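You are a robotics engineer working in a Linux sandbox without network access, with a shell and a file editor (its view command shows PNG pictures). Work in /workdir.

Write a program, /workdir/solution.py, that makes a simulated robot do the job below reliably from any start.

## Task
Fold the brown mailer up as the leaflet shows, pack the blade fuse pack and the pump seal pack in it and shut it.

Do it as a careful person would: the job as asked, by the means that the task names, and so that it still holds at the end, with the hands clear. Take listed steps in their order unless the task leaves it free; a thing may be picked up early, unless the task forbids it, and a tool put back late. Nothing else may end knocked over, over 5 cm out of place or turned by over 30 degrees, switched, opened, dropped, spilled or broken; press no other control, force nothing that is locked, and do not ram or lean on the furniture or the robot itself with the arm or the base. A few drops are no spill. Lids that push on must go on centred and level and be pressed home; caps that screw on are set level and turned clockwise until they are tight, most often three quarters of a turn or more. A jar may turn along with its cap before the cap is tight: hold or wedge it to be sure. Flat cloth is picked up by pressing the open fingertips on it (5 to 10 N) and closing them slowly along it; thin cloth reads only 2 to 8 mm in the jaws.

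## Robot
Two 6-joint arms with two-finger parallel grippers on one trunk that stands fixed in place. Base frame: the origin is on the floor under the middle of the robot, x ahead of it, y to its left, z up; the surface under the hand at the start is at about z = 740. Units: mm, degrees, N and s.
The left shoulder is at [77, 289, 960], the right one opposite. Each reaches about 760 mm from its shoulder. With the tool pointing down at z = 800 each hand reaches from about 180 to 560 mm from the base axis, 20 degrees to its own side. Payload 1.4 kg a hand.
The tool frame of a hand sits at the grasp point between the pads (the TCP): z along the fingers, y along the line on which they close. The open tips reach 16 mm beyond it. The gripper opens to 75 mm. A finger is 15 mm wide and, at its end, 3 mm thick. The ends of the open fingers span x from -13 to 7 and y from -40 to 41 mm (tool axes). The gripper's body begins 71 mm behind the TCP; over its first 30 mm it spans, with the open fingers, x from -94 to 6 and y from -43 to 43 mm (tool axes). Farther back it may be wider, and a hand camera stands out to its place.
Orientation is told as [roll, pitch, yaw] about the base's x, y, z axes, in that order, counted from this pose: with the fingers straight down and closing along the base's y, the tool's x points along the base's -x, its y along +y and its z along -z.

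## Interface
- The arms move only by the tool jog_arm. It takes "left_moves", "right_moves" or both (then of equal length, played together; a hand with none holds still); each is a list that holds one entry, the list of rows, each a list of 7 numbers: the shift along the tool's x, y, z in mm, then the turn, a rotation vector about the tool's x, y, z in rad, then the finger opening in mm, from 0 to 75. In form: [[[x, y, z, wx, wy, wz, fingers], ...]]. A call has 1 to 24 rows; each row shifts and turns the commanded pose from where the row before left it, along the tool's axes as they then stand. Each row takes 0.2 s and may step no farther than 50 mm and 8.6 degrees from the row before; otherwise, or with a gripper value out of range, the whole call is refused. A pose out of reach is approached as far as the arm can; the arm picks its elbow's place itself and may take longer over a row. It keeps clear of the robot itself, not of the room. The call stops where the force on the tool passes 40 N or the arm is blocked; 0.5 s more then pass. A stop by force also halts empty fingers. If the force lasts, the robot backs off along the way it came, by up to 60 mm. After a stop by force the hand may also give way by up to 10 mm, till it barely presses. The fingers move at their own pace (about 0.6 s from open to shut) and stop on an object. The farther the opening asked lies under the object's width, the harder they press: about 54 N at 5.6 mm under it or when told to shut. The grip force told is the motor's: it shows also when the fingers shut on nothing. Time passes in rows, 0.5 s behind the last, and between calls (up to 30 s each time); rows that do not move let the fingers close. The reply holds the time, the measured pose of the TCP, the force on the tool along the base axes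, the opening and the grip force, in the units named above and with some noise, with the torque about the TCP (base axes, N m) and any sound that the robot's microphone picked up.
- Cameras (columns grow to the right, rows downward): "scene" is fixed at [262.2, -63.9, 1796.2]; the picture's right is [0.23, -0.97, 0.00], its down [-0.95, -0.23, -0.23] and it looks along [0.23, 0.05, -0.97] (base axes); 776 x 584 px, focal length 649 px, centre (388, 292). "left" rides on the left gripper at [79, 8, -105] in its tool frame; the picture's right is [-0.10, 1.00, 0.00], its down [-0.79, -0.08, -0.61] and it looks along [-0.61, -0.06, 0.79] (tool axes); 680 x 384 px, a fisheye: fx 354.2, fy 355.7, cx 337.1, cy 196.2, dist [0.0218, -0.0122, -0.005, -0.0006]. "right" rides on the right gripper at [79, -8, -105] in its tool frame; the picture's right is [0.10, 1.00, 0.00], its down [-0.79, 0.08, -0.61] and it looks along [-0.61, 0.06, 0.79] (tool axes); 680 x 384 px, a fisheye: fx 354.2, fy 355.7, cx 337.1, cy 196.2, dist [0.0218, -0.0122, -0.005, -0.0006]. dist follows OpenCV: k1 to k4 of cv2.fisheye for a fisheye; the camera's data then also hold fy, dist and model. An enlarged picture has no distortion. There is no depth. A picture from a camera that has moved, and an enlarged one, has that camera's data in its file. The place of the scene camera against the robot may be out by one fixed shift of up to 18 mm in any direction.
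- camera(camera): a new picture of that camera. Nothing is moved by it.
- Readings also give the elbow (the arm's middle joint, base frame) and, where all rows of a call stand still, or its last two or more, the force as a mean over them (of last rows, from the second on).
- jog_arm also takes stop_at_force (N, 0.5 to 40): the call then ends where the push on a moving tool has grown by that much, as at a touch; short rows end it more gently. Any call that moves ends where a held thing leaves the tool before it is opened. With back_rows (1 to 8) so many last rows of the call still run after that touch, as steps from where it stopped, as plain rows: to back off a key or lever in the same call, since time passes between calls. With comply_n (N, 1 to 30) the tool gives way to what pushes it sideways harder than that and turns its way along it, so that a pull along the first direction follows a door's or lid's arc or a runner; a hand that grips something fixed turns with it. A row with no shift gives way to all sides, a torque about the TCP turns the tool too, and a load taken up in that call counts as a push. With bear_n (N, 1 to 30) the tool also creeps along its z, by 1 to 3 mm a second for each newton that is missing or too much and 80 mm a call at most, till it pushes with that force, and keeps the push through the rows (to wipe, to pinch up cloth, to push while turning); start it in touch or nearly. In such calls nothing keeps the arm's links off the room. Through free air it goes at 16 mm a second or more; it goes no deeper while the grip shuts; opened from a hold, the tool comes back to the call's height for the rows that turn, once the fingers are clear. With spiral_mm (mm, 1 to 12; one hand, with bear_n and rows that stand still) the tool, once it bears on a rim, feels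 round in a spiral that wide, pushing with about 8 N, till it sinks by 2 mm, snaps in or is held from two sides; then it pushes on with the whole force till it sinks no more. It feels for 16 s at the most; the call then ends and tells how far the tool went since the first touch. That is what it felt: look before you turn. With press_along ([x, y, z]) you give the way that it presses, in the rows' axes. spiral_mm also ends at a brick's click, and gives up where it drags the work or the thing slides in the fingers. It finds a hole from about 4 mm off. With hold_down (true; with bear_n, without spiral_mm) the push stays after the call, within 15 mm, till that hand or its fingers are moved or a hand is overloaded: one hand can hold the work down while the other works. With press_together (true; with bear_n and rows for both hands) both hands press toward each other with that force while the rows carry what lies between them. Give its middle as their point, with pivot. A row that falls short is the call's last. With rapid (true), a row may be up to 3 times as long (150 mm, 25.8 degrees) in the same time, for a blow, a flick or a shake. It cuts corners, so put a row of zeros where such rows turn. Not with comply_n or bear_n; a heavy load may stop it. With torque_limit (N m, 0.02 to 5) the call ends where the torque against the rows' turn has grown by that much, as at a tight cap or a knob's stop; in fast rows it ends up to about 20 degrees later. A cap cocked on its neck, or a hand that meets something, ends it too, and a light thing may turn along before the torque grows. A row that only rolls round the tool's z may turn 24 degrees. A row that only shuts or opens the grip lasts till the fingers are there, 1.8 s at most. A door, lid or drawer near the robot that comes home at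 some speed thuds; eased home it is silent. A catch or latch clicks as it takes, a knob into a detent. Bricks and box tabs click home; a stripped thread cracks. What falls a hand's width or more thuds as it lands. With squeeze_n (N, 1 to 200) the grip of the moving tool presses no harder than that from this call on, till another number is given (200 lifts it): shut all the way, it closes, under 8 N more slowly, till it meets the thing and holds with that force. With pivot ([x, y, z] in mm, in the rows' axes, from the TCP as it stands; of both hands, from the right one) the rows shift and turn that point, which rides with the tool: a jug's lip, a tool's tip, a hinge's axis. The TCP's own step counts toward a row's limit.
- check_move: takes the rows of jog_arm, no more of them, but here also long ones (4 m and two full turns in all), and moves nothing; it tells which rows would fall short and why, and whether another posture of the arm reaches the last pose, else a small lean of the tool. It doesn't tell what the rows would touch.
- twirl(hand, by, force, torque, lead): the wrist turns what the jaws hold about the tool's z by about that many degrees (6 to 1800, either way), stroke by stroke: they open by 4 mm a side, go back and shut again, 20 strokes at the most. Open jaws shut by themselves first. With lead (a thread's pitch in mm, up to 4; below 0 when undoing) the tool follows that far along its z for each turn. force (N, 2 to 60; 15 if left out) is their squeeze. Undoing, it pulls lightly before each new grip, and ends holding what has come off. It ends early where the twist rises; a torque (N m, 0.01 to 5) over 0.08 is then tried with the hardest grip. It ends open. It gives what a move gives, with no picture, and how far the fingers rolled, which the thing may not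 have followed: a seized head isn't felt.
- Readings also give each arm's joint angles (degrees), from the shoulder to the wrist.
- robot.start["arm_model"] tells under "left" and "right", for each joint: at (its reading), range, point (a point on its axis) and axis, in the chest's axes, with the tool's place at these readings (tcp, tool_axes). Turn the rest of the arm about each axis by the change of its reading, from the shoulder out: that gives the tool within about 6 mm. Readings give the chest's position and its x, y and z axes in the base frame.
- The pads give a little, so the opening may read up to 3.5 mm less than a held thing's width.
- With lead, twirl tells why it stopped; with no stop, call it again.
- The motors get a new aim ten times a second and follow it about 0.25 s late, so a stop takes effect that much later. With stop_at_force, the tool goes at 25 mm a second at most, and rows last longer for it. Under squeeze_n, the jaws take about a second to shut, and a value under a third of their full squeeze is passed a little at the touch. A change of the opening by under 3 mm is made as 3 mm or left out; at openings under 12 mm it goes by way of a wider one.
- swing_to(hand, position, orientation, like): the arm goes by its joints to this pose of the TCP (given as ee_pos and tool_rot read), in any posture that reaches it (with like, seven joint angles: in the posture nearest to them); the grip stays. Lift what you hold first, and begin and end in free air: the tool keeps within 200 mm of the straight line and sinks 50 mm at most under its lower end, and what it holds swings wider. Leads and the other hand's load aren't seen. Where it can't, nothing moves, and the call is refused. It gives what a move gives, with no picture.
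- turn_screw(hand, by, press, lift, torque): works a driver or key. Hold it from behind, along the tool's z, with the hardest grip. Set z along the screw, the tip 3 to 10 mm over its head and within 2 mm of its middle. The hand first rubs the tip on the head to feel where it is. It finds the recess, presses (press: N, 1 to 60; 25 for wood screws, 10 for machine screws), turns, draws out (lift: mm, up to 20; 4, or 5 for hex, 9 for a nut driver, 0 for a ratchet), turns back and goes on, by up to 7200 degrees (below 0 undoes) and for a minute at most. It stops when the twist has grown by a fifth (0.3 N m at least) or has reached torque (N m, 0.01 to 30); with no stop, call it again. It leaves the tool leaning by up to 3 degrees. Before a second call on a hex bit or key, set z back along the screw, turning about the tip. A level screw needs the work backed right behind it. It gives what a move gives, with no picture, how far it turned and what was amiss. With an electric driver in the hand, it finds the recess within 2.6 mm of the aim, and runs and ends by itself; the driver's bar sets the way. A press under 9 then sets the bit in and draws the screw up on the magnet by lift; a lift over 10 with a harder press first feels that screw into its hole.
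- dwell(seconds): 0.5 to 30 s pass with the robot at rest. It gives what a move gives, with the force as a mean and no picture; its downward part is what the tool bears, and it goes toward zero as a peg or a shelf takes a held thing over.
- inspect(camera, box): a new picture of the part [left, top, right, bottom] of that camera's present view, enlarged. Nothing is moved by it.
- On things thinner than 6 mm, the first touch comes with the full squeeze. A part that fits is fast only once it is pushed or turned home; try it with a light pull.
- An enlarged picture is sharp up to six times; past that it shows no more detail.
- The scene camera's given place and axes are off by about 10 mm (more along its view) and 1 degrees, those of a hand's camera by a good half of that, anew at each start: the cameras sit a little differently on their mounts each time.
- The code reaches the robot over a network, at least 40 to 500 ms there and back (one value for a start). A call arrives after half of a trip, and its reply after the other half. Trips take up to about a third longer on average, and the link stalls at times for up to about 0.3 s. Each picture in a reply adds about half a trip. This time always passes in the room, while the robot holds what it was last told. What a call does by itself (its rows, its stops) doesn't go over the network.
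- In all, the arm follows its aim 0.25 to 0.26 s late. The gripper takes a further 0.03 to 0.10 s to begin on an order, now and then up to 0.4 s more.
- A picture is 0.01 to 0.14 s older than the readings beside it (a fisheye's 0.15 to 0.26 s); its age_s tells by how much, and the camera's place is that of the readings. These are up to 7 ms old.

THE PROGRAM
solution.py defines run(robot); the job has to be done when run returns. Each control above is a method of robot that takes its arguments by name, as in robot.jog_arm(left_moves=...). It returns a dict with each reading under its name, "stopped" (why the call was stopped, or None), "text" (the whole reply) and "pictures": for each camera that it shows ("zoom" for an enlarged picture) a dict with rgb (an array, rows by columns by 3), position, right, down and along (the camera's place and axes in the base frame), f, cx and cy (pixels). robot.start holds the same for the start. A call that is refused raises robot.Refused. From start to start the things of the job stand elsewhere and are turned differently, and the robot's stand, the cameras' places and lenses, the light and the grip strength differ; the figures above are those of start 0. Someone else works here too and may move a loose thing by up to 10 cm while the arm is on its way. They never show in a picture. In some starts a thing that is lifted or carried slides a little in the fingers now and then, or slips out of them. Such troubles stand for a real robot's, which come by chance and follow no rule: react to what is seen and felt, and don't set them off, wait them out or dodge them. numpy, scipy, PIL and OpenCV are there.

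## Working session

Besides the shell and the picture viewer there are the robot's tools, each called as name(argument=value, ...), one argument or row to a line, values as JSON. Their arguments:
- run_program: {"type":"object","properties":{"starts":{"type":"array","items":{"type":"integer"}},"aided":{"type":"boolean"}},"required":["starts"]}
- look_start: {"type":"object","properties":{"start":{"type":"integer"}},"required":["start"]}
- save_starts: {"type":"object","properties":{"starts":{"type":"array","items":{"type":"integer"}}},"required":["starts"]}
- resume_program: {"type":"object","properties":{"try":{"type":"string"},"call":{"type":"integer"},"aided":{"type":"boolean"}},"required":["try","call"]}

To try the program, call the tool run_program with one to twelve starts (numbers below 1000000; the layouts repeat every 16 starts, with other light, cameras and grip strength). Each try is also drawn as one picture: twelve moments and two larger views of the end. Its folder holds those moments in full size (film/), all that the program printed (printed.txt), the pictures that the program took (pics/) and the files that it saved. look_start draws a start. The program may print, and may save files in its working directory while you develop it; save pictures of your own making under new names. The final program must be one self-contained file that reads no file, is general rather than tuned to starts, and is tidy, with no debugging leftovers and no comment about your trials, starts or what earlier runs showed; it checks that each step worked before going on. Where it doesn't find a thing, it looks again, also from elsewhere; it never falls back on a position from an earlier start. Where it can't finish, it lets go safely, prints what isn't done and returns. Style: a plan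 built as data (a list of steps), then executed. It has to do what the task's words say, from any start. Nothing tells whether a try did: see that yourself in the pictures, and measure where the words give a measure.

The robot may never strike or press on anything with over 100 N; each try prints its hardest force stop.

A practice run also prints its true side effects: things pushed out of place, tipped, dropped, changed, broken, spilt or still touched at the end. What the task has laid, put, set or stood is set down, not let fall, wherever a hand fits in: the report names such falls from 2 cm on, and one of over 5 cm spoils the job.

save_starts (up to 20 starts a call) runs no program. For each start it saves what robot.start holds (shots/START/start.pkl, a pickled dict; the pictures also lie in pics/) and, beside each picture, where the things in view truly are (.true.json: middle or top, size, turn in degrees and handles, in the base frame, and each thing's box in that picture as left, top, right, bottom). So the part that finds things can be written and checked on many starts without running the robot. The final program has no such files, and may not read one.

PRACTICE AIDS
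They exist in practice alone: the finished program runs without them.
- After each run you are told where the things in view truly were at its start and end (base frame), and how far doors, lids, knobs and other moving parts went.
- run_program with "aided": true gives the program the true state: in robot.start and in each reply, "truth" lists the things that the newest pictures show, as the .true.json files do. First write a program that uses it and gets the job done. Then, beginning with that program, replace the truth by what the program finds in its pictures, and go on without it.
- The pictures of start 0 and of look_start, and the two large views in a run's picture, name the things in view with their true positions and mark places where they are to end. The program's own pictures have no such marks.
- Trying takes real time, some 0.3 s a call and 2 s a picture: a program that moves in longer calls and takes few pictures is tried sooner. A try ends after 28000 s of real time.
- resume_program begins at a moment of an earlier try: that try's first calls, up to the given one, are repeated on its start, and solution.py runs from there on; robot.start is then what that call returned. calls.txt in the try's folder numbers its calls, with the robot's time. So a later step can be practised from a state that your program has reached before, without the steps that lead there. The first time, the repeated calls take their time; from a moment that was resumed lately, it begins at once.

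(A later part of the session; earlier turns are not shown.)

```bash
cd /workdir; sed -n 1,300p dev/p6_steps.py
```

```text
# ---------------------------------------------------------------- the steps

EAR_LEANS = {    # the tool's lean when an ear is at 0, 75 and 150 degrees
    'back': ((-35, 29, -17), (-58, 36, 4), (-62, 33, 30)),
    'front': ((105, 33, 18), (115, 51, 4), (70, 51, -3)),
}
ROLL = (    # angle of the inner side wall from upright, outward lean of the tool and reach of the fingertip on that wall
    (15, 41, 46), (33, 34, 46), (52, 26, 47), (72, 18, 49), (90, 12, 49), (105, 8, 49), (120, 4, 48), (135, 2, 47))
SET_TIME = 20     # s for which a crease is held overfolded, so that it springs back less
PACK_LEAN = 35    # degrees by which a hand leans away from the open lid while it puts a pack in
LID, TUCK = 109.6, 55.0


def along_flap(angle):
    """The direction of the lid or the tuck flap when it is turned this far forward from upright."""
    return vec(0, -sin(angle), cos(angle))


def on_tuck(u, lid, tuck, reach, face=1):
    """A point on the tuck flap's outer face (or, for face 0, inside the card), this far from its crease."""
    corner = vec(u, 56.5, 64.4) + LID * along_flap(lid)
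    return corner + reach * along_flap(lid + tuck) + face * CARD / 2 * along_flap(lid + tuck - 90)


def on_lid(u, lid, reach):
    """A point on the lid's outer face, this far from the tuck flap's crease."""
    return on_tuck(u, lid, 0, -reach)


def tuck_push(lid, tuck, reach, tuck_moment, lid_moment):
    """The force on the tuck flap that puts these moments, in N mm, on its crease and on the lid's."""
    across = tuck_moment / reach
    along = (across * (reach + LID * cos(tuck)) - lid_moment) / (LID * sin(tuck))
    return -across * along_flap(lid + tuck - 90) - along * along_flap(lid + tuck)


class Job(Bench):
    """What the steps of the plan do, and how they tell that they are done."""

    def __init__(self, robot):
        super().__init__(robot)
        self.surveyed, self.packs = None, {}

    def angle(self, crease):
        return self.shape.angles[crease]

    def lid_lean(self):
        return self.angle('back') + self.angle('lid') - 90

    # ---- getting ready

    def is_calibrated(self):
        return self.surveyed is not None and np.linalg.norm(self.surveyed - self.shape.origin) < 45

    def calibrate(self):
        """Calibrate on the blank, and choose the place at which both hands can work on it."""
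        if not self.survey():
            return
        self.surveyed = self.shape.origin
        if self.home is None:
            edge = table_front([self.view(camera) for camera in ('scene', *SIDE)])
            x = max(368, edge + 60)
            if -12 < x - 119.5 - edge < 18:
                x = edge + 119.5 + 18
            self.home = vec(x, 0, TABLE)

    def go_home(self):
        far = np.linalg.norm(self.shape.origin - self.home) > 40
        self.drag(self.home, self.shape.yaw + np.clip(-90 - self.shape.yaw, -35, 35) * (not far))
        self.see()

    # ---- the packs

    def locate(self, pack):
        """Search the table for a pack; the hand that is to take it."""
        for spot in (None, (280, 430), (330, 250), (260, 130)):
            if spot:
                self.rig.move({name: [Aim((spot[0], -spot[1] * side, TABLE + 200), rotz(-90) @ attitude(side, 0), 75,
                                          pace=FAST)] * 3 for name, side in SIDE.items()})
            for camera in ('scene', *SIDE):
                self.packs[pack] = find_pack(self.view(camera), pack)
                if self.packs[pack]:
                    return 'left' if self.packs[pack][0][1] > 0 else 'right'
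        raise Failed(f'the {pack} is not to be seen')

    def grasp(self, side, middle, heading, lean):
        """The aim that takes a pack across its width."""
        return max((Aim(middle + UP * (3 + lean / 18), rotz(heading + turn) @ attitude(side, 0, 0, lean), 75)
                    for turn in (90, -90)), key=lambda aim: aim.margin(side))

    def pick(self, name, pack, lean):
        """Close in on the pack, looking at it on the way, grip it and lift it a little. False if it is not in hand."""
        hand = self.rig.hands[name]
        aim = self.grasp(hand.side, *self.packs[pack], lean)
        self.rig.move({name: [Aim(aim.tip + UP * 130, aim.R, 75, pace=FAST)]})
        for distance in (80, 40, 40, 40):
            self.rig.move({name: [Aim(aim.tip - distance * aim.R[:, 2], aim.R, 75, pace=FAST)] * 3})
            before, self.packs[pack] = self.packs[pack], find_pack(self.view(name), pack)
            aim = self.packs[pack] and self.grasp(hand.side, *self.packs[pack], lean)
            if not aim or aim.margin(hand.side) < 3:
                return False
            if distance == 40 and np.linalg.norm(self.packs[pack][0] - before[0]) < 8:
                break
        self.rig.move({name: [Aim(aim.tip - 30 * aim.R[:, 2], aim.R, 75, pace=STEADY), Aim(aim.tip, aim.R, 75, pace=GENTLE)]})
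        if abs(self.rig.grip(name, 0, 12) - PACKS[pack][1][1]) > 7:
            self.rig.grip(name, 75)
            return False
        return self.carry(name, pack, [Aim(aim.tip + UP * 16, aim.R, 0, pace=GENTLE)])

    def carry(self, name, pack, aims):
        """Move with the pack in hand; False, with the fingers open, if it has slipped out."""
        self.rig.move({name: aims}, carrying=True)
        if self.rig.grip(name, 0, 12) > PACKS[pack][1][1] - 7:
            return True
        self.rig.grip(name, 75)
        return False

    def room_at(self, point):
        """How far a point on the table is from the blank on its way home, and from where the hands work on it."""
        shape, gaps = self.shape, [max(abs(point[1]) - 290, point[0] - self.home[0] - 70)]
        for t in np.linspace(0, 2, 15):
            origin = shape.origin + min(t, 1) * (self.home - shape.origin)
            rim = origin + RIM @ rotz(shape.yaw + max(t - 1, 0) * (-90 - shape.yaw)).T
            gaps.append(np.linalg.norm((rim - point)[:, :2], axis=1).min() - 10)
        return min(gaps)

    def is_aside(self, pack):
        self.locate(pack)
        return self.room_at(self.packs[pack][0]) > 52

    def put_aside(self, pack):
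        """Set a pack down clear of the work, lying the way in which it is to be picked up later."""
        name = 'left' if self.packs[pack][0][1] > 0 else 'right'
        side = SIDE[name]
        spots = [vec(self.home[0] + dx, -side * y, TABLE + 3) for dx, y in ((95, 385), (20, 390), (140, 330), (-40, 380))]
        spot, R = max(spots, key=lambda spot: min(self.room_at(spot), 75)), rotz(-90) @ attitude(side, 0)
        if self.pick(name, pack, 0) and self.carry(name, pack, [Aim(spot + UP * 14, R, 0, pace=100)]):
            self.rig.move({name: [Aim(spot - UP, R, 0, pace=SLOW)]})
            self.rig.grip(name, 75)
        self.park(name)

    def is_packed(self, pack):
        """Whether a camera sees the pack lying on the floor of the box."""
        M = rotz(self.shape.yaw)
        top = self.shape.origin + (table_grid((-88, 89), (-52, 53), 3, CARD + PACKS[pack][1][2]) - UP * TABLE) @ M.T
        for camera in ('scene', *SIDE):
            view = self.view(camera, True)
            shown = view.clear(top) & (self.shape.cast(view.place, top.reshape(-1, 3))[1] > 0).reshape(top.shape[:2])
            if (shown & (view.sample(pack_colour(view, pack), top) > 0.5)).sum() * 9 > 500:
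                return True
        return False

    def pack(self, pack, u):
        """Lay a pack on the floor of the box, this far to the right of its middle."""
        self.let_go()
        name = self.locate(pack)
        if self.grasp(SIDE[name], *self.packs[pack], PACK_LEAN).margin(SIDE[name]) < 8 or not self.pick(name, pack, PACK_LEAN):
            self.locate(pack)
            self.put_aside(pack)
        else:
            way, u = self.way(name), u * SIDE[name]
            way.to((max(way.tip()[0], 180), way.tip()[1], 22), pace=100).to((180, -4, 24), (0, 0, PACK_LEAN))
            way.to((175, -4, 92)).to((u, -4, 92))
            if self.carry(name, pack, way.aims):
                way = self.way(name).to((u, 4, 55), pace=STEADY).to((u, 6, 22))
                self.run(way.to().to(), carrying=True)
                self.run(way.to((u, 6, 6), pace=SLOW), carrying=True)
                self.rig.grip(name, way.hand.width + 8)
            way = self.way(name)
            self.run(way.to((way.tip()[0], -4, 105), pace=STEADY).to(by=(60, -20, 25), pace=FAST))
        self.see()

    # ---- front and back walls

    def lift_walls(self):
        """Lift the blank by its front edge to break the back wall's crease, then stand the front wall up."""
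        self.hold('left', 'back wall')
        way, out, hinge = self.way('right'), -BACK, vec(45, 56.5, CARD / 2)
        way.to((110, -100, 120), (90, 15, 10), 60, 1, NONE, FAST)
        pivot, radius = self.catch(way, vec(45, 56.5, 0), vec(45, -119.5, 0), ((90, 0, 8),) * 2, 60, 1)
        self.run(way.arc(pivot, out, radius, (3, 6, 10, 15, 20, 25, 30, 35, 40), 0.7, 3.5, SLOW,
                         lambda angle: (90, min(angle - 3, 22), 8)))
        caught = abs(np.linalg.norm((way.tip() - pivot)[1:]) - radius) < 7
        self.run(way.arc(pivot, out, radius, (30, 20, 12), 0.5, 2, STEADY).to(by=14 * out, push=NONE))
        if not caught:
            self.run(way.to(by=(0, 0, 70)))
            return
        self.run(way.to((45, -128, 5)))
        self.run(way.to((45, -119, 5), push=2.5 * BACK, pace=SLOW))
        for angle, radius in ((6, 175), (21.5, 173), (42, 169), (63, 166), (85, 164), (100, 163)):
            way.arc(hinge, out, radius, [angle], 1.2, 2.5 * max(cos(angle), 0), 80)
        self.run(way)
        self.run(way.arc(hinge, out, 150, [100], 1.2, 1, SLOW))
        self.rig.wait(8)
        self.run(way.arc(hinge, out, 150, (90, 80, 72), 0.5, 0, STEADY))
        self.run(way.to(gap=0, push=NONE).to().to().to())

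        def pinch_at(floor, wall):
            tip = hinge + 113 * vec(0, -cos(floor), sin(floor)) + 37 * vec(0, -cos(wall), sin(wall))
            return way.to(tip, (90, 22, 0, 90 - wall), finger=0, pace=STEADY)

        self.run(pinch_at(55, 85))
        holder = self.way('left')
        holder.to(holder.tip(), push=-UP * 2).to(by=UP * 8, push=NONE, pace=SLOW).to((200, 60, 110), (90, 35, 0), pace=FAST)
        self.run(holder)
        self.holder = self.held = None
        for floor in (40, 25, 10, 0):
            pinch_at(floor, 90)
        self.run(way.to(push=-2 * UP))
        pinch_at(0, 105)
        self.run(pinch_at(0, 115))
        self.rig.wait(3)
        self.run(pinch_at(0, 80))
        self.run(way.to(gap=40, push=NONE).to().to().to(by=UP * 70).to((150, -70, 135), pace=FAST))
        self.see({'back': 48, 'front': 62})

    def push_back_wall(self, name, top, seconds):
        """Push the back wall forward by the lid's wing."""
        way, start = self.way(name), self.angle('back')
        hinge = vec(106, 63.5, CARD / 2)

        def swing(angle, force):
            way.arc(hinge + UP * 3 * (angle > 110), BACK, np.interp(angle, (40, 80), (120, 135)), [angle], force, 0, STEADY,
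                    lambda angle: (max(0, 0.9 * (90 - angle)), 60, 0))

        behind = hinge + np.interp(start - 14, (40, 80), (120, 135)) * vec(0, cos(start - 14), sin(start - 14))
        way.to((210, 0, 150), (30, 55, 0), 0, 0, NONE, FAST).to(behind + (62, -45, 25), (max(0, 0.9 * (90 - start)), 60, 0))
        way.to(behind + (50, -4, 0))
        self.run(way.to(behind, pace=STEADY))
        for angle in np.linspace(start - 5, top, int((top - start) / 11) + 3):
            swing(angle, 1.4 * np.clip((angle - start + 10) / 60, 0, 1))
        self.run(way) if seconds else self.follow(way, 0.8)
        if seconds:
            self.rig.wait(seconds)
        for angle in np.arange(top - 20, 65, -20):
            swing(angle, max(0, (angle - 90) / 60))
        self.run(way.to(by=(60, 0, 0), pace=FAST).to(by=(35, -50, 20)))

    def fold_back_wall(self):
        self.hold('left', 'side flap')
        self.push_back_wall('right', 150, SET_TIME)
        self.see({'back': 83})

    def fold_front_wall(self):
        self.hold('left', 'side flap')
        way, start, hinge = self.way('right'), self.angle('front'), vec(-30, -56.5, CARD / 2)

        def at(angle):
            return (hinge + 48 * vec(0, -cos(angle), sin(angle)) - CARD / 2 * vec(0, sin(angle), cos(angle))
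                    - 15 * max(0, cos(angle + 5)) * BACK)

        way.to((190, -60, 150), (90, 30, 5), 38, 1, NONE, FAST).to(at(start - 12) + (0, -6, 70), (90, 20, 5))
        self.run(way.to(by=UP * -70, pace=STEADY))
        for angle in np.linspace(start, 148, 9):
            way.to(at(angle), push=4 * np.clip((angle - start + 10) / 60, 0, 1) * vec(0, sin(angle), cos(angle)), pace=GENTLE)
        self.run(way)
        self.rig.wait(SET_TIME)
        for angle in (130, 110, 90, 75):
            way.to(at(angle), push=4 * max(0, (angle - 85) / 65) * vec(0, sin(angle), cos(angle)))
        self.run(way.to(by=(0, -6, 60), pace=STEADY).to((150, -60, 140), pace=FAST))
        self.see({'front': 83})

    def fold_ear(self, name, wall):
        self.hold(OTHER[name], 'side flap')
        way, side, tilt = self.way(name), -1 if wall == 'front' else 1, 84
        inward = vec(0, -side * sin(tilt), cos(tilt))
        hinge = vec(95, 56.5 * side, CARD / 2) + 13 * vec(0, side * cos(tilt), sin(tilt))

        def lean(angle):
            return [np.interp(angle + 10, (0, 75, 150), values) for values in zip(*EAR_LEANS[wall])]

        start = hinge + 36 * RIGHT - 19 * inward
        if wall == 'back':
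            way.to((220, 20, 120), (-10, 35, 0), 0, 0, NONE, FAST).to(start + (85, -5, 65), lean(-10)).to(start + (32, 0, 18))
        else:
            way.to(start + (10, 15, 85), lean(-10), 0, 0, NONE, FAST).to(start + (5, -4, 55))
        self.run(way.to(start, pace=STEADY))
        for angle in np.linspace(0, 153, 10):
            way.arc(hinge, RIGHT, 36, [angle - 10], 1.2 * min(1, angle / 25), 0.2, GENTLE, lean, inward)
        self.follow(way.to())
        self.rig.wait(SET_TIME)
        for angle in (130, 110, 90, 70):
            way.arc(hinge, RIGHT, 36, [angle - 10], max(0, (angle - 90) / 60), 0, GENTLE, lean, inward)
        self.run(way.to(by=(25, 0, 15), pace=FAST).to(by=(45, 0, 55)))
        self.see({f'{name} {wall} ear': 88})

    def straighten(self, wall):
        """Nudge a wall that has sagged outward back to upright."""
        name = OTHER[self.holder] if self.holder else 'right'
        self.hold(OTHER[name], 'side flap')
        if wall == 'back':
            self.push_back_wall(name, 94, 0)
        else:
            way, hinge, out = self.way(name), vec(60, -60, CARD / 2), -BACK
            start = hinge + 50 * vec(0, -cos(self.angle(wall) - 18), sin(self.angle(wall) - 18))
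            self.run(way.to((180, -60, 150), (90, 25, 5), 0, 0, NONE, FAST).to(start + UP * 60).to(start, pace=STEADY))
            self.follow(way.arc(hinge, out, 50, [75], 0.4, 0, STEADY).arc(hinge, out, 50, (86, 93), 1.3, 0, STEADY))
            self.run(way.arc(hinge, out, 50, [70], 0, 0, STEADY).to(by=UP * 60, pace=FAST))
```

```bash
cd /workdir; sed -n 300,600p dev/p6_steps.py
```

```text
            self.run(way.arc(hinge, out, 50, [70], 0, 0, STEADY).to(by=UP * 60, pace=FAST))
        self.see({wall: 83})

    # ---- side walls

    def lift_side(self, name):
        """Lift a side flap off the table, so far that it stays a little raised."""
        self.hold(OTHER[name], 'front wall')
        way = self.way(name).to((235, -6, 90), (0, 8, 0), 50, -1, NONE, FAST)
        hinge, radius = self.catch(way, vec(98.3, -6, 0), vec(229.7, -6, 0), ((0, 8, 0), (0, 15, 0)), 50, -1)
        self.run(way.arc(hinge, RIGHT, radius, [3], 0.1, 3.5, 15, lambda angle: (0, 42, 0)))
        for angle, under in ((12, 0), (24, 3), (36, 8), (48, 13), (58, 16)):
            way.arc(hinge, RIGHT, radius - under, [angle], 0.85 * min(1, angle / 22), 3.5 * (1 - angle / 60), 30)
        self.run(way)
        way.arc(hinge, RIGHT, radius - 14, (45, 33, 22), 0.2, 0, STEADY).to(by=(36, 0, -5), push=NONE)
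        self.run(way.to(by=(5, 0, 70), pace=FAST))
        self.see({f'{name} outer': 24})

    def raise_side(self, way, v, forward):
        """Bring a side wall upright, with the inner finger over its inner half; the angle at which that half then is."""
        base, start = vec(98.3, v, CARD / 2), self.angle(f'{way.name} outer')
        curl = self.angle(f'{way.name} top') + self.angle(f'{way.name} inner')
        if curl < 60:
            way.to((255, v, 95), (0, 48, forward), 0, 0, NONE, FAST).to((250, v, 25)).to((235, v, 14), pace=STEADY)
            way.to((208, v, 14)).arc(base, RIGHT, 110, [20], 0.2).arc(base, RIGHT, 110, (35, 50), 0.5)
            self.run(way.to(gap=75, finger=1).to().to())
            self.follow(way.arc(base, RIGHT, 110, (62, 76, 88), 0.8))
            return 0
        for k, angle in enumerate(np.linspace(start, 90, 5)):
            tip = base + sum(length * vec(cos(angle + more), 0, sin(angle + more))
                             for length, more in ((63, 0), (6.8, curl * 0.43), (44, curl)))
            if not k:
                self.run(way.to(tip + UP * 55, (0, 18, forward), 75, 1, NONE, FAST).to(tip + UP * 4, pace=STEADY))
            way.to(tip, (0, 18 - 2 * k, forward), push=(-0.4 * k, 0, -2.2), pace=GENTLE)
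        self.follow(way)
        return curl

    def roll_side(self, name):
        """Raise a side wall, roll its inner half over the ears and work its tabs into the slots."""
        self.hold(OTHER[name], 'front wall')
        way, v, forward = self.way(name), -22, 21

        def roll(rows, held):
            for angle, out, radius in rows:
                push = vec(min(-2.2 * cos(angle), -0.5), 0, -2.2 * sin(angle)) if held else -2 * UP
                tip = vec(95 - 5 * np.clip((angle - 70) / 30, 0, 1) - radius * sin(angle), v, 64 + radius * cos(angle))
                gap = (100 - tip[0]) * cos(out) + (66 - tip[2]) * sin(max(0, -out)) + max(0, (130 - angle) / 4)
                way.to(tip, (0, out, forward), min(75, gap) if angle > 100 else 75, 1, push, GENTLE)
            return way

        def astride(lean, depth=30):
            """The middle between the fingertips, from the wall's top, when they clamp the wall at this lean."""
            gap = (9.5 + depth * sin(lean)) / cos(lean)
            return vec(depth * sin(lean) - gap / 2 * cos(lean), 0, -depth * cos(lean) - gap / 2 * sin(lean))

        start = min(self.raise_side(way, v, forward), 125)
        rolled = self.follow(roll([row for row in ROLL if row[0] > start], True))
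        self.run(way.to(way.tip(), push=-2 * UP))
        self.let_go()
        self.rig.clicks = 0
        if rolled:
            self.run(roll(((145, -10, 46), (153, -18, 45), (160, -22, 44)), False))
            self.run(way.to(finger=-1).to(gap=24, pace=SLOW).to().to().to().to().to(), squeeze_n=30)
            self.rig.grip(name, 0, 20)
            top = way.tip() - astride(22)
            for lean, outward in ((22, 1), (26, 2), (30, 2.6), (34, 2.8), (38, 3)):
                if not self.rig.clicks:
                    self.run(way.to(top + astride(lean), (0, -lean, forward), push=(outward, 0, -7), pace=SLOW).to())
            self.rig.relax(name)
            self.rig.grip(name, 60)
        else:
            reached = np.degrees(np.arctan2(92 - way.tip()[0], way.tip()[2] - 64))
            self.run(roll([row for row in ROLL[::-1] if 45 < row[0] < reached], False))
        self.run(way.to(way.tip(), push=NONE).to(by=(-8, 0, 30), pace=STEADY).to(by=UP * 50, lean=(0, 0, forward)))
        self.see({f'{name} outer': 90, f'{name} top': 78, f'{name} inner': 102})

    def is_locked(self, name):
        return name in self.locked

    def lock_side(self, name):
        """Press on the top of a side wall till its tabs click home."""
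        way = self.way(name).to((94.5, -5, 90), (80, -2, 11), 44, 0, NONE, FAST)
        self.run(way.to().to().to(by=UP * -21, pace=SLOW))
        self.run(way.to(way.tip() - UP * 2, push=-26 * UP).to())
        self.release(way)
        if self.rig.clicks:
            self.locked.add(name)
        self.see({f'{name} outer': 90})

    # ---- wings, tuck flap and lid

    def crease_wing(self, name):
        """Pinch a wing and swing it in, which breaks its crease."""
        self.hold(OTHER[name], 'front wall')
        way, v = self.way(name), on_lid(0, self.lid_lean(), 42)[1] - CARD / 2

        def swing(angle):
            return vec(86.8 + 38 * cos(angle), v - 38 * sin(angle), 131), (90 - angle, 45 * cos(angle), 45 * sin(angle))

        start = self.angle(f'{name} wing')
        way.to((215, 30, 200), swing(start)[1], 44, 0, NONE, FAST).to(swing(start)[0], by=(45, 0, 45))
        self.run(way.to(*swing(start), pace=STEADY).to().to())
        self.rig.grip(name, 0, 40)
        for angle in np.linspace(start, 104, 8)[1:]:
            way.to(*swing(angle))
        self.run(way)
        self.rig.wait(3)
        self.run(way.to(*swing(70)))
        self.rig.grip(name, 36)
        self.run(way.to(by=(18, -40, 45)).to((185, -10, 175), (75, 50, 10), pace=FAST))
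        self.see({f'{name} wing': 58})

    def fold_wing(self, name):
        """Fold a wing close to the lid between the fingers, so that it springs back to square."""
        self.hold(OTHER[name], 'front wall')
        way, v, start = self.way(name), on_lid(0, self.lid_lean(), 50)[1] - CARD / 2, self.angle(f'{name} wing')

        def at(angle):
            return vec(86.8 + 38 * cos(angle) + 1.4 * sin(angle), v - 38 * sin(angle) + 1.4 * cos(angle), 122)

        way.to((175, v - 30, 140), (90, 62, 0), 75, 1, NONE, FAST)
        self.run(way.to(at(start - 3) + (28, 0, 3), pace=STEADY))
        for angle, force, gap in ((start, 0.5, 75), (72, 1.8, 75), (85, 2.6, 68), (100, 2.8, 56), (115, 2.8, 46),
                                  (130, 2.6, 36), (142, 2.2, 28)):
            if angle >= start:
                way.to(at(angle), gap=gap, push=force * vec(-sin(angle), -cos(angle) * (1 if angle < 110 else 0.5), 0),
                       pace=GENTLE)
        self.follow(way)
        way.to(finger=-1).to((way.tip(-1)[0] - 3, v + 1.4, 122), gap=38 * sin(157) + CARD, push=-0.7 * RIGHT, pace=SLOW)
        self.run(way.to().to(), squeeze_n=15)
        self.rig.wait(SET_TIME)
        way.to(finger=1).to(at(125), gap=42, push=-RIGHT, pace=GENTLE).to(at(100), gap=56, push=NONE).to(at(80), gap=62)
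        self.run(way.to(by=(60, 0, 20), pace=FAST), squeeze_n=200)
        self.see({f'{name} wing': 90})

    def fold_tuck(self):
        """Pinch the tuck flap and turn it forward, then push it on with the upper finger, toward the lid's hinge,
        so far that it springs back to square."""
        self.hold('left', 'front wall')
        way, lid, start, reach, over = self.way('right'), self.lid_lean(), self.angle('tuck'), 37, 76
        first = min(lid + start, over)
        grip = on_tuck(52, lid, start, reach, 0)
        way.to((150, 10, 280) if start < 30 else (150, -50, 250), (90, 35, 0, max(8, first - 15)), 50, 0, NONE, FAST)
        way.to(grip + 22 * RIGHT + 38 * along_flap(first + 25 * cos(first)), (90, 36 - first / 5, 0, first))
        self.run(way.to(grip + 20 * RIGHT + 25 * along_flap(first), pace=STEADY).to(grip).to().to())
        if start < 55:
            self.rig.grip('right', 0)
            for t in np.linspace(0, 1, 8)[1:]:
                lean, tuck = lid + t * (1 - lid), start + t * (over - 1 - start)
                way.to(on_tuck(52, lean, tuck, reach, 0), (90, 36 - (lean + tuck) / 5, 0, lean + tuck), pace=GENTLE)
            self.run(way)
        for lean, tuck, moment in ((1, 76, 0), (2, 88, 0), (2, 101, 0), (1, 114, -10), (-1, 126, -40), (-4, 137, -90),
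                                   (-7, 146, -135), (-9, 150, -150)):
            stiff = 162 if start < 55 else 162 * np.clip((tuck - start) / 70, 0, 1)
            way.to(on_tuck(52, lean, tuck, reach), (90, 36 - over / 5, 0, over), 36, -1,
                   tuck_push(lean, tuck, reach, stiff, moment), GENTLE)
        self.follow(way.to(), 1.0)
        self.rig.wait(SET_TIME)
        for lean, tuck, share in ((-4, 128, 0.5), (0, 105, 0.15), (lid, 84, 0)):
            way.to(on_tuck(52, lean, tuck, reach), push=share * tuck_push(lean, tuck, reach, 162, 0))
        self.run(way.to(by=UP * 12, gap=44).to(by=(15, -50, 10), pace=STEADY).to((170, -45, 220), (90, 35, 0, 25), pace=FAST))
        self.see({'tuck': 88})

    def tilt_lid(self):
        """Bear down on the lid's corner and swing it most of the way, so that it stays leaning forward."""
        self.let_go()
        self.see()
        way, lid, tuck = self.way('right'), self.lid_lean(), self.angle('tuck') + 4
        corner = on_tuck(8, lid, tuck, 12)
        way.to((170, 0, 220), (90, 36, 0), 24, 1, NONE, FAST).to(corner + (20, -8, 40))
        self.run(way.to(corner + UP * 5, (90, 36, 0, -10), pace=STEADY).to(corner, push=-2 * UP, pace=SLOW))
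        for lean, push in ((lid + 4, (0, -0.6, -5)), (lid + 10, (0, -0.4, -5)), (22, (0, -0.3, -4)), (32, (0, 0, -3))):
            if lean > lid:
                way.to(on_tuck(8, lean, tuck, 12), push=push, pace=GENTLE)
        for lean in (42, 51, 59, 67):
            way.to(on_lid(8, lean, 17), finger=-1, push=vec(0, 0.3, -1.9 / sin(lean)))
        self.follow(way)
        self.rig.wait(SET_TIME / 2)
        way.to(on_lid(8, 50, 17), push=NONE).to(on_lid(8, 30, 17) + (0, 6, 8)).to(by=(15, 0, 35), pace=FAST)
        self.run(way.to((170, -10, 200)))
        self.see({'lid': 34, 'tuck': 90})

    def shut_lid(self):
        """Squeeze the tuck flap in between the fingers, lead it behind the front wall, and press the lid home."""
        way, lid, tuck = self.way('right'), self.lid_lean(), self.angle('tuck')

        def fork(lean, tuck, wider=0.0, higher=0.0, bear=1.0):
            front, back = on_tuck(8, lean, tuck, 38), on_lid(8, lean, 34)
            over = np.degrees(np.arctan2(back[2] - front[2], back[1] - front[1]))
            return way.to((front + back) / 2 + UP * higher, (90, 32 - lean / 8, 0, over), np.linalg.norm(back - front) + wider,
                          0, -UP * bear * 170 / (LID * sin(lean) + 10), GENTLE)

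        way.to((170, -10, 200), (90, 32, 0), 70, 0, NONE, FAST)
        fork(lid, tuck, 16, 40, 0).aims[-1].pace = FAST
        self.run(fork(lid, tuck, 16, 0, 0))
        for lean, angle, bear in ((lid + 2, tuck + 5, 0.3), (lid + 5, 108, 0.5), (lid + 9, 122, 0.7), (52, 130, 0.9)):
            fork(lean, angle, bear=bear)
        self.follow(way, 1.0)
        if self.measure(['scene', 'left'], {'lid': 52, 'tuck': 122}) and self.angle('tuck') > 108:
            way = self.way('right')
            for lean in (57, 62, 67):
                fork(lean, 128)
            self.follow(way, 1.0)
            way.to(finger=-1).to(lean=(90, 25, 0, 15), gap=48, push=(0, -0.5, -3)).to(lean=(90, 25, 0, -3), gap=60)
            self.run(way.to(gap=75))
            for lean in (75, 82, 88, 91):
                way.to(on_lid(8, lean, 32), push=-4.5 * UP)
            self.follow(way, 1.0)
            self.run(way.to(way.tip() - UP, push=-10 * UP))
            self.rig.wait(SET_TIME / 2)
            self.release(way, 70)
        else:
            fork(42, 100, bear=0.3)
            fork(36, 90, 16, 0, 0)
            self.run(fork(36, 90, 16, 45, 0).to((170, -10, 200), pace=FAST))
        self.see({'lid': 90, 'tuck': 90})

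    def finish(self):
        """Let go of whatever the hands hold and take them clear."""
        self.let_go()
        self.park(*SIDE)


# ---------------------------------------------------------------- the plan

def folded(**least):
    """A check that creases, given with underscores in their names, are folded at least this far."""
    return lambda job, *_: all(job.angle(name.replace('_', ' ')) >= angle for name, angle in least.items())


PLAN = [    # what is to be done, the action, its arguments, the check, and how often it may be tried
    ('find the blank', Job.calibrate, (), Job.is_calibrated, 4),
    *[(f'clear the {pack} away', Job.put_aside, (pack,), Job.is_aside, 4) for pack in PACKS],
    ('slide the blank to the middle', Job.go_home, (), Job.is_home, 7),
    ('calibrate the arms there', Job.calibrate, (), Job.is_calibrated, 3),
    ('square the blank', Job.go_home, (), Job.is_home, 4),
    ('lift the front and back walls', Job.lift_walls, (), folded(front=35, back=25), 4),
    ('fold the back wall up', Job.fold_back_wall, (), folded(back=76), 3),
    ('fold the front wall up', Job.fold_front_wall, (), folded(front=76), 3),
]
for _name in ('right', 'left'):
    PLAN += [(f'fold the {_name} {wall} ear in', Job.fold_ear, (_name, wall), folded(**{f'{_name}_{wall}_ear': 76}), 3)
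             for wall in ('back', 'front')]
    PLAN += [(f'straighten the {wall} wall', Job.straighten, (wall,), folded(**{wall: 79}), 2) for wall in ('back', 'front')]
for _name in ('right', 'left'):
    PLAN += [(f'lift the {_name} side', Job.lift_side, (_name,), folded(**{f'{_name}_outer': 12}), 4),
             (f'roll the {_name} side wall in', Job.roll_side, (_name,), folded(**{f'{_name}_outer': 78}), 4),
             (f'lock the {_name} side wall', Job.lock_side, (_name,), Job.is_locked, 3)]
PLAN += [(f'pack the {pack}', Job.pack, (pack, u), lambda job, pack, _: job.is_packed(pack), 6)
         for pack, u in zip(PACKS, (-32, 32))]
for _name in ('left', 'right'):
    PLAN += [(f'crease the {_name} wing', Job.crease_wing, (_name,), folded(**{f'{_name}_wing': 42}), 3),
             (f'fold the {_name} wing', Job.fold_wing, (_name,), folded(**{f'{_name}_wing': 80}), 3)]
PLAN += [
    ('fold the tuck flap', Job.fold_tuck, (), folded(tuck=78), 3),
    ('tilt the lid', Job.tilt_lid, (), folded(lid=24), 3),
    ('shut the lid', Job.shut_lid, (), folded(lid=85), 4),
]


def perform(job, step):
    """Do a step, again if need be, till its check is met."""
    what, action, arguments, done, tries = step
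    for _ in range(tries):
        if done(job, *arguments):
            return
        action(job, *arguments)
    if not done(job, *arguments):
        raise Failed(f'could not {what}')


def run(robot):
    job = Job(robot)
    for index, step in enumerate(PLAN):
        try:
            perform(job, step)
        except (Failed, robot.Refused) as trouble:
            job.finish()
            print(f'Stopped: {trouble}. Not done:', '; '.join(later[0] for later in PLAN[index:]))
            return
    job.finish()
    print('The mailer is folded, packed and shut.')
```

```bash
cd /workdir; cat dev/p4_vision.py dev/p4b_see.py
```

```text
# ---------------------------------------------------------------- seeing the flat blank

def flat_rim():
    """Points on the outline of the flat blank, and the outward direction at each."""
    outlines = [np.float32(panel[3]) for panel in PANELS.values()]
    points, normals = [], []
    for outline in outlines:
        for a, b in zip(outline, np.roll(outline, -1, 0)):
            length = np.linalg.norm(b - a)
            out, count = vec(b[1] - a[1], a[0] - b[0]) / length, int(np.ceil(length / 5))
            for t in (np.arange(count) + 0.5) / count if length > 4 else ():
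                p = a + (b - a) * t
                if all(cv2.pointPolygonTest(other, tuple(map(float, p + out * d)), False) < 0
                       for other in outlines for d in (2, 5, 9)):
                    points.append([*p, CARD])
                    normals.append([*out, 0])
    return np.array(points), np.array(normals)


RIM, RIM_OUT = flat_rim()


def fit_flat(view, origin, M):
    """The camera's place and axes in the frame of the flat blank, fitted to its outline; None if that does not fit."""
    picture, place, axes, clear = view.picture, M.T @ (view.place - origin), M.T @ view.axes, view.clear(origin + RIM @ M.T)
    image = cv2.GaussianBlur(picture['rgb'].astype('f'), (0, 0), 0.7)
    brown, light = image[..., 0] - image[..., 2], image.mean(2)
    for reach in (45, 30, 18, 10, 6, 4, 3):
        seen = project(picture, (RIM - place) @ axes)
        along = project(picture, (RIM + np.cross(UP, RIM_OUT) - place) @ axes) - seen
        out = np.c_[-along[:, 1], along[:, 0]] / np.linalg.norm(along, axis=1, keepdims=True)
        steps = np.arange(-reach - 5, reach + 5.1, 0.5)
        x, y = np.moveaxis((seen[:, None] + steps[:, None] * out[:, None]).astype('f'), -1, 0)
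        colour, lit = cv2.remap(brown, x, y, 1, borderValue=np.nan), cv2.remap(light, x, y, 1) > 70
        drop = np.nan_to_num((colour[:, 8:-12] - colour[:, 12:-8]) * lit[:, 20:] * lit[:, :-20])
        steps = steps[10:-10]
        best = np.argmax(drop * (1 - 0.3 * np.abs(steps) / reach), 1)
        found = np.flatnonzero(clear & (drop[np.arange(len(best)), best] > 10) & (best > 0) & (best < len(steps) - 1))
        if len(found) < 30:
            return None
        a, b, c = (drop[found, best[found] + k] for k in (-1, 0, 1))
        shift = steps[best[found]] + 0.25 * np.clip((a - c) / (a - 2 * b + c - 1e-6), -1, 1)
        edge = seen[found] + out[found] * shift[:, None]

        def misfit(z):
            moved = project(picture, (RIM[found] - place - z[:3]) @ rot(z[3:] / 150) @ axes)
            return np.r_[((moved - edge) * out[found]).sum(1), z * 0.01 * reach]

        fit = least_squares(misfit, np.zeros(6), loss='cauchy', f_scale=reach / 5)
        place, axes = place + fit.x[:3], rot(fit.x[3:] / 150) @ axes
    errors = np.abs(fit.fun[:-6])
    return (place, axes) if np.median(errors) < 0.45 and (errors < 1).sum() > 70 else None


def finger_tips(images, count):
    """Pixels of the fingertips: the tops of what is dark in all of these pictures."""
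    left, top, zoom = 170, 90, 4
    light = np.max([image.mean(2) for image in images], 0)[top:230, left:520].astype('f')
    light = cv2.resize(cv2.GaussianBlur(light, (0, 0), 0.6), None, fx=zoom, fy=zoom, interpolation=cv2.INTER_CUBIC)
    level = cv2.threshold(np.clip(light, 0, 255).astype(np.uint8), 0, 255, cv2.THRESH_OTSU)[0]
    _, labels, stats, _ = cv2.connectedComponentsWithStats((light < level).astype(np.uint8))
    tips = []
    for label in 1 + np.argsort(-stats[1:, 4])[:count]:
        y, x = np.nonzero(labels == label)
        end = (y >= y.min() + zoom) & (y <= y.min() + 3 * zoom)
        tips.append([(x[end].mean() + 0.5) / zoom - 0.5 + left, (y.min() + 0.5) / zoom - 0.5 + top])
    return np.array(sorted(tips))


def calibrate(hands, views, tips, origin, yaw):
    """Fit each arm's joint errors and camera mount, and the blank's pose, to views of the blank.
    views: for each hand a list of (joint angles, heading, camera place and axes in the blank's frame)."""
    corners = np.array([[6.5, -39, 16], [6.5, 39, 16], [6.5, 0, 16]])
    spread = np.r_[1, 1.5, 1.5, 2.5, 2, 3, [8] * 3, [0.5] * 3, 0.08, 0.12, 0.3, 0.5, 0.08]
    usual = np.array([np.r_[np.zeros(6), hand.mount[0], np.zeros(3), SAG[1:5], SLACK[0]] for hand in hands])
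    tip = vec(1, 0, 16)

    def adopt(z):
        for hand, x in zip(hands, z[3:].reshape(len(hands), -1)):
            hand.offset, hand.lens = x[:6], (x[6:9], rot(np.radians(x[9:12])) @ hand.mount[1])
            hand.sag, hand.slack = np.r_[0, x[12:16], 0], np.r_[x[16], SLACK[1:]]

    def misfit(z):
        adopt(z)
        M, errors = rotz(z[2]), []
        for hand in hands:
            for q, heading, place, axes in views[hand.name]:
                p, R = forward_kinematics(hand.side, q + hand.flex(q, heading))[:2]
                seen = M @ axes @ hand.lens[1].T
                errors += [p + R @ tip - vec(*z[:2], TABLE) - M @ place - seen @ (tip - hand.lens[0]),
                           3 * np.degrees(rotvec(R @ seen.T))]
        for hand in hands:
            picture, pixels = tips[hand.name]
            errors.append(2 * (project(picture, (corners - hand.lens[0]) @ hand.lens[1]) - pixels).ravel())
        return np.concatenate(errors + [(0.5 * (z[3:].reshape(usual.shape) - usual) / spread).ravel()])

    fit = least_squares(misfit, np.r_[origin[:2], yaw, usual.ravel()], loss='soft_l1', f_scale=1.5)
    adopt(fit.x)
    for hand in hands:
        hand.aim = hand.here()
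    error = np.sqrt(np.mean(fit.fun[:6 * sum(map(len, views.values()))] ** 2))
    return vec(*fit.x[:2], TABLE), fit.x[2], error


# ---------------------------------------------------------------- seeing the mailer at any stage

NAMES = list(PANELS)
MOVES_WITH = np.eye(len(NAMES), dtype=bool)    # [a, b]: panel b swings on the crease of panel a
for _name in NAMES[1:]:
    MOVES_WITH[:, NAMES.index(_name)] |= MOVES_WITH[:, NAMES.index(PANELS[_name][0])]
CHART = np.full((600, 600), -1, np.int32)      # the panel at each millimetre of the flat blank
for _name in NAMES:
    cv2.fillPoly(CHART, [np.int32(np.round(PANELS[_name][3])) + 300], NAMES.index(_name))


def panel_marks():
    """Rows of panel, point and direction along the outline for marks on each panel's edges; no direction on its face."""
    marks = [(CHART[v + 300, u + 300], u, v, CARD / 2, 0, 0, 0) for u in range(-228, 229, 12) for v in range(-113, 285, 12)
             if CHART[v + 300, u + 300] >= 0]
    for index, name in enumerate(NAMES):
        outline = np.array(PANELS[name][3], float)
        for a, b in zip(outline, np.roll(outline, -1, 0)):
            count = round(np.linalg.norm(b - a) / 5.5)
            marks += [(index, *(a + (b - a) * (k + 0.5) / count), CARD / 2, *unit(b - a), 0) for k in range(count)]
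    marks = np.array(marks)
    return marks[:, 0].astype(int), marks[:, 1:4], marks[:, 4:]


MARK_PANEL, MARK_POINT, MARK_ALONG = panel_marks()
ON_EDGE = MARK_ALONG.any(1)


class Shape:
    """The mailer in the base frame: where it stands and how far each crease is folded."""

    def __init__(self, origin, yaw, angles):
        self.origin, self.yaw, self.angles = origin, yaw, angles
        M, frames = rotz(yaw), panel_frames(angles)
        self.R = np.array([M @ frames[name][0] for name in NAMES])
        self.t = np.array([origin + M @ frames[name][1] for name in NAMES])
        self.points = np.einsum('nij,nj->ni', self.R[MARK_PANEL], MARK_POINT) + self.t[MARK_PANEL]

    def folded(self, name, angle):
        return Shape(self.origin, self.yaw, {**self.angles, name: angle})

    def cast(self, eye, points):
        """The first panel on the line of sight to each point (-1: none), and how far beyond the point it lies."""
        start = np.einsum('pji,pj->pi', self.R, eye - self.t)[:, None]
        rays = (points - eye) @ self.R
        reach = (CARD / 2 - start[..., 2]) / (rays[..., 2] + 1e-9)
        u, v = np.moveaxis(np.clip(start[..., :2] + reach[..., None] * rays[..., :2] + 300.5, 0, 599).astype(int), -1, 0)
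        reach[(CHART[v, u] != np.arange(len(NAMES))[:, None]) | (reach < 0)] = np.inf
        first = reach.min(0)
        return np.where(first < np.inf, reach.argmin(0), -1), (first - 1) * np.linalg.norm(points - eye, axis=1)

    def motions(self, panels, points):
        """How these points move for each mm along x and y, each degree of yaw and each degree of every crease."""
        columns = [np.broadcast_to(axis, points.shape) for axis in np.eye(3)[:2]]
        columns.append(np.radians(np.cross(UP, points - self.origin)))
        for k, name in enumerate(NAMES[1:], 1):
            crease, axis = self.R[k] @ vec(*PANELS[name][1], CARD / 2) + self.t[k], self.R[k] @ vec(*PANELS[name][2], 0)
            columns.append(np.radians(np.cross(axis, points - crease)) * MOVES_WITH[k, panels, None])
        return np.stack(columns, -1)


class View:
    """A picture, the true pose of its camera, and the balls that stand for the arms in it."""

    def __init__(self, picture, place, axes, balls):
        self.picture, self.place, self.axes, self.balls = picture, place, axes, balls
        rgb = cv2.GaussianBlur(picture['rgb'].astype('f'), (0, 0), 0.8) + 3
        pale = rgb[(rgb.min(2) > 0.75 * rgb.max(2)) & (rgb.max(2) > 80) & (rgb.max(2) < 250)]
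        if len(pale) > 2000:
            rgb /= np.median(pale / pale.mean(1, keepdims=True), 0)
        self.hsv = cv2.cvtColor(rgb, cv2.COLOR_RGB2HSV)
        hue, saturation = self.hsv[..., 0], self.hsv[..., 1]
        self.card = np.clip((saturation - 0.16) / 0.2, 0, 1) * np.clip(np.minimum(hue - 12, 46 - hue) / 5, 0, 1)
        self.light = np.log(rgb.mean(2))

    def sample(self, image, points):
        """The image's values where it shows these points; nan outside it."""
        pixels = project(self.picture, (points - self.place) @ self.axes).astype('f')
        rows = pixels.reshape(len(pixels), -1, 2)
        values = cv2.remap(image, rows[..., 0], rows[..., 1], cv2.INTER_LINEAR, borderValue=(np.nan,) * 3)
        return values.reshape(pixels.shape[:-1] + image.shape[2:])

    def clear(self, points):
        """Which points lie in the picture with no arm before them."""
        rays, centres = points - self.place, self.balls[:, :3] - self.place
        length = np.linalg.norm(rays, axis=-1, keepdims=True)
        along = rays / length @ centres.T
        hidden = ((centres ** 2).sum(1) - along ** 2 < self.balls[:, 3] ** 2) & (along > 0) & (along < length + 15)
        return ~hidden.any(-1) & np.isfinite(self.sample(self.light, points))

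    def edges(self, shape, reach):
        """For each mark on an edge that should show: the mark, the direction across the edge, whether it is on the
        outline, and for each step across how well the picture shows an edge there (1: well)."""
        marks = np.flatnonzero(ON_EDGE)
        points = shape.points[marks]
        along = np.einsum('nij,nj->ni', shape.R[MARK_PANEL[marks]], MARK_ALONG[marks])
        sight = (points - self.place) / np.linalg.norm(points - self.place, axis=1, keepdims=True)
        across = np.cross(along, sight)
        length = np.linalg.norm(across, axis=1, keepdims=True)
        across /= length + 1e-9
        normals = shape.R[:, :, 2]
        across *= np.sign((normals[MARK_PANEL[marks]] * sight).sum(1, keepdims=True))
        panel, beyond = (part.reshape(3, -1) for part in shape.cast(
            self.place, np.concatenate([points - 3 * across, points, points + 4 * across])))
        outline = panel[2] < 0
        step = np.abs((normals[panel[0]] * normals[panel[2]]).sum(1)) < 0.85
        with np.errstate(invalid='ignore'):
            step |= beyond[2] - beyond[0] > 25
        shown = (panel[0] == MARK_PANEL[marks]) & (beyond[1] > -5) & (outline | step) & (length[:, 0] > 0.35)
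        shown[shown] = self.clear(points[shown])
        marks, points, along, across, outline = (part[shown] for part in (marks, points, along, across, outline))
        steps = np.arange(-reach - 1.5, reach + 1.6, 0.5)
        if not len(marks):
            return marks, across, outline, np.zeros((0, len(steps) - 6))
        thick = np.abs((normals[MARK_PANEL[marks]] * across).sum(1)) * CARD / 2 * outline
        comb = (points[:, None, None] + across[:, None, None] * (thick[:, None] + steps)[:, :, None, None]
                + along[:, None, None] * vec(-2, 0, 2)[:, None])
        card, light = (self.sample(image, comb).mean(2) for image in (self.card, self.light))
        drop = (card[:, :-6] + card[:, 1:-5] + card[:, 2:-4] - card[:, 4:-2] - card[:, 5:-1] - card[:, 6:]) / 2
        change = np.abs(light[:, 1:-5] + light[:, 2:-4] - light[:, 4:-2] - light[:, 5:-1]) / 0.4
        return marks, across, outline, np.nan_to_num(np.where(outline[:, None], drop, change))

    def agreement(self, shape):
        """How much of the picture this shape explains."""
        strength, faces = self.edges(shape, 3)[3], np.flatnonzero(~ON_EDGE)
        points = shape.points[faces]
        sight = (points - self.place) / np.linalg.norm(points - self.place, axis=1, keepdims=True)
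        area = np.abs((shape.R[MARK_PANEL[faces], :, 2] * sight).sum(1))
        area *= (shape.cast(self.place, points)[0] == MARK_PANEL[faces]) & self.clear(points)
        return (np.minimum(strength.max(1), 1) - 0.55).sum() + np.nansum(area * (2.5 * self.sample(self.card, points) - 2))


def scan(views, shape, name, angles):
    """The shape with this crease at the one of these angles that suits the views best."""
    shapes = [shape.folded(name, angle) for angle in angles]
    return max(shapes, key=lambda trial: sum(view.agreement(trial) for view in views))


def refine(views, shape, play, reaches):
    """Fit the shape to the edges in the views; play tells by how many degrees each crease may be off.
    Also the share of its outline that the views bear out, and the count of marks that do."""
    spread = np.r_[15, 15, 6, [play.get(name, 0.01) for name in NAMES[1:]], [0.8] * 3 * len(views)]
    count, total = len(NAMES) + 2, np.zeros(len(spread))
    places = [view.place for view in views]
    for reach in reaches:
        rows, gaps, trust, outlines = [], [], [], []
        for k, view in enumerate(views):
            marks, across, outline, strength = view.edges(shape, reach)
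            steps = np.arange(-reach, reach + 0.1, 0.5)
            best = np.argmax(np.where(outline[:, None], strength, np.sqrt(np.abs(strength))) * (1 - 0.3 * np.abs(steps) / reach), 1)
            row = np.zeros((len(marks), len(spread)))
            row[:, :count] = np.einsum('ni,nik->nk', across, shape.motions(MARK_PANEL[marks], shape.points[marks]))
            row[:, count + 3 * k:count + 3 * k + 3] = -across
            rows.append(row)
            gaps.append(steps[best])
            trust.append((strength[np.arange(len(best)), best] > 0.5) * np.where(outline, 0.3, 0.08))
            outlines.append(outline)
        rows, gaps, trust, outlines = map(np.concatenate, (rows, gaps, trust, outlines))
        change = np.zeros(len(spread))
        for scale in np.geomspace(reach / 2, 0.6 + reach / 8, 8):
            weighted = rows.T * trust / (1 + ((gaps - rows @ change) / scale) ** 2) ** 2
            change = np.linalg.solve(weighted @ rows + np.diag(spread ** -2), weighted @ gaps - total / spread ** 2)
        total += change
        shape = Shape(shape.origin + vec(*change[:2], 0), shape.yaw + change[2],
                      {name: shape.angles.get(name, 0) + more for name, more in zip(NAMES[1:], change[3:])})
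        for view, more in zip(views, change[count:].reshape(-1, 3)):
            view.place = view.place + more
    for view, place in zip(views, places):
        view.place = place
    good = ((trust > 0) & (np.abs(gaps - rows @ change) < 1.8) & outlines).sum()
    return shape, good / max(outlines.sum(), 1), good


# ---------------------------------------------------------------- searching the table

def table_grid(x, y, step, height=0.0):
    return np.stack(np.meshgrid(np.arange(*x, step), np.arange(*y, step), [TABLE + height], indexing='ij'), -1)[:, :, 0]


def search(views, shape, yaws):
    """Move the shape to the place, and the one of these yaws, at which it covers most of the card in view."""
    step, half = 5, 70
    grid = table_grid((-150, 1000), (-750, 750), step)
    scores = np.zeros((len(yaws), grid.shape[0] - 2 * half, grid.shape[1] - 2 * half))
    for view in views:
        card = np.nan_to_num((2 * view.sample(view.card, grid) - 1) * view.clear(grid)).astype('f')
        for score, yaw in zip(scores, yaws):
            trial, stamp = Shape(shape.origin, yaw, shape.angles), np.zeros((2 * half + 1,) * 2, 'f')
            for R, t, panel in zip(trial.R, trial.t, PANELS.values()):
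                rays = np.array(panel[3]) @ R[:, :2].T + t - view.place
                shadow = view.place + rays * (TABLE - view.place[2]) / np.minimum(rays[:, 2:], -20) - shape.origin
                cv2.fillPoly(stamp, [np.int32(np.round(shadow[:, 1::-1] / step + half))], 1)
            score += cv2.matchTemplate(card, stamp, cv2.TM_CCORR)
    turn, row, column = np.unravel_index(scores.argmax(), scores.shape)
    return Shape(grid[row + half, column + half], yaws[turn], shape.angles)


def table_front(views):
    """The x of the table's front edge: where the pale top begins."""
    grid, votes = table_grid((90, 420), (-440, 440), 2.0), 0
    for view in views:
        light = np.where(view.clear(grid) & (view.sample(view.hsv, grid)[..., 1] < 0.25), view.sample(view.light, grid), np.nan)
        rise = light[4:] - light[:-4]
        votes += np.nansum(np.clip(rise, 0, 0.5) * (light[4:] > np.nanmedian(light[-40:]) - 0.3), 1)
    return grid[2 + np.argmax(np.convolve(votes, [1, 2, 3, 2, 1], 'same')), 0, 0]


PACKS = {'blade fuse pack': ((43, 70), (80, 48, 18)), 'pump seal pack': ((205, 255), (70, 52, 19))}    # hues, size


def pack_colour(view, name, least=0.2):
    """Where the picture has the pack's hue and at least this saturation."""
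    (low, high), (hue, saturation, value) = PACKS[name][0], np.moveaxis(view.hsv, -1, 0)
    return ((hue > low) & (hue < high) & (saturation > least) & (saturation * value > 6 + 50 * least)).astype('f')


def find_pack(view, name):
    """The middle of the pack's base and the heading of its long side, if the view shows the whole of it."""
    length, width, height = PACKS[name][1]
    grids = [table_grid((130, 700), (-700, 600), 1.5, level) for level in (0, height)]
    for least in (0.2, 0.1, 0.045):    # glare may pale its top
        hulls, colour = [], pack_colour(view, name, least)
        for grid in grids:
            mask = cv2.morphologyEx(np.uint8(view.sample(colour, grid) > 0.5), cv2.MORPH_CLOSE, np.ones((7, 7)))
            contours = cv2.findContours(mask, cv2.RETR_EXTERNAL, cv2.CHAIN_APPROX_SIMPLE)[0]
            hulls.append([cv2.convexHull(line).astype('f') * 1.5 for line in contours if cv2.contourArea(line) > 700])
        for base, top in itertools.product(*hulls):
            area, common = cv2.intersectConvexConvex(base, top)
            if area > 0.75 * length * width:
                (y, x), sides, turn = cv2.minAreaRect(common)
                if np.abs(np.sort(sides) - (width, length)).max() < 8:
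                    return grids[0][0, 0] + (x, y, 0), -turn + 90 * (sides[0] > sides[1])
    return None
```

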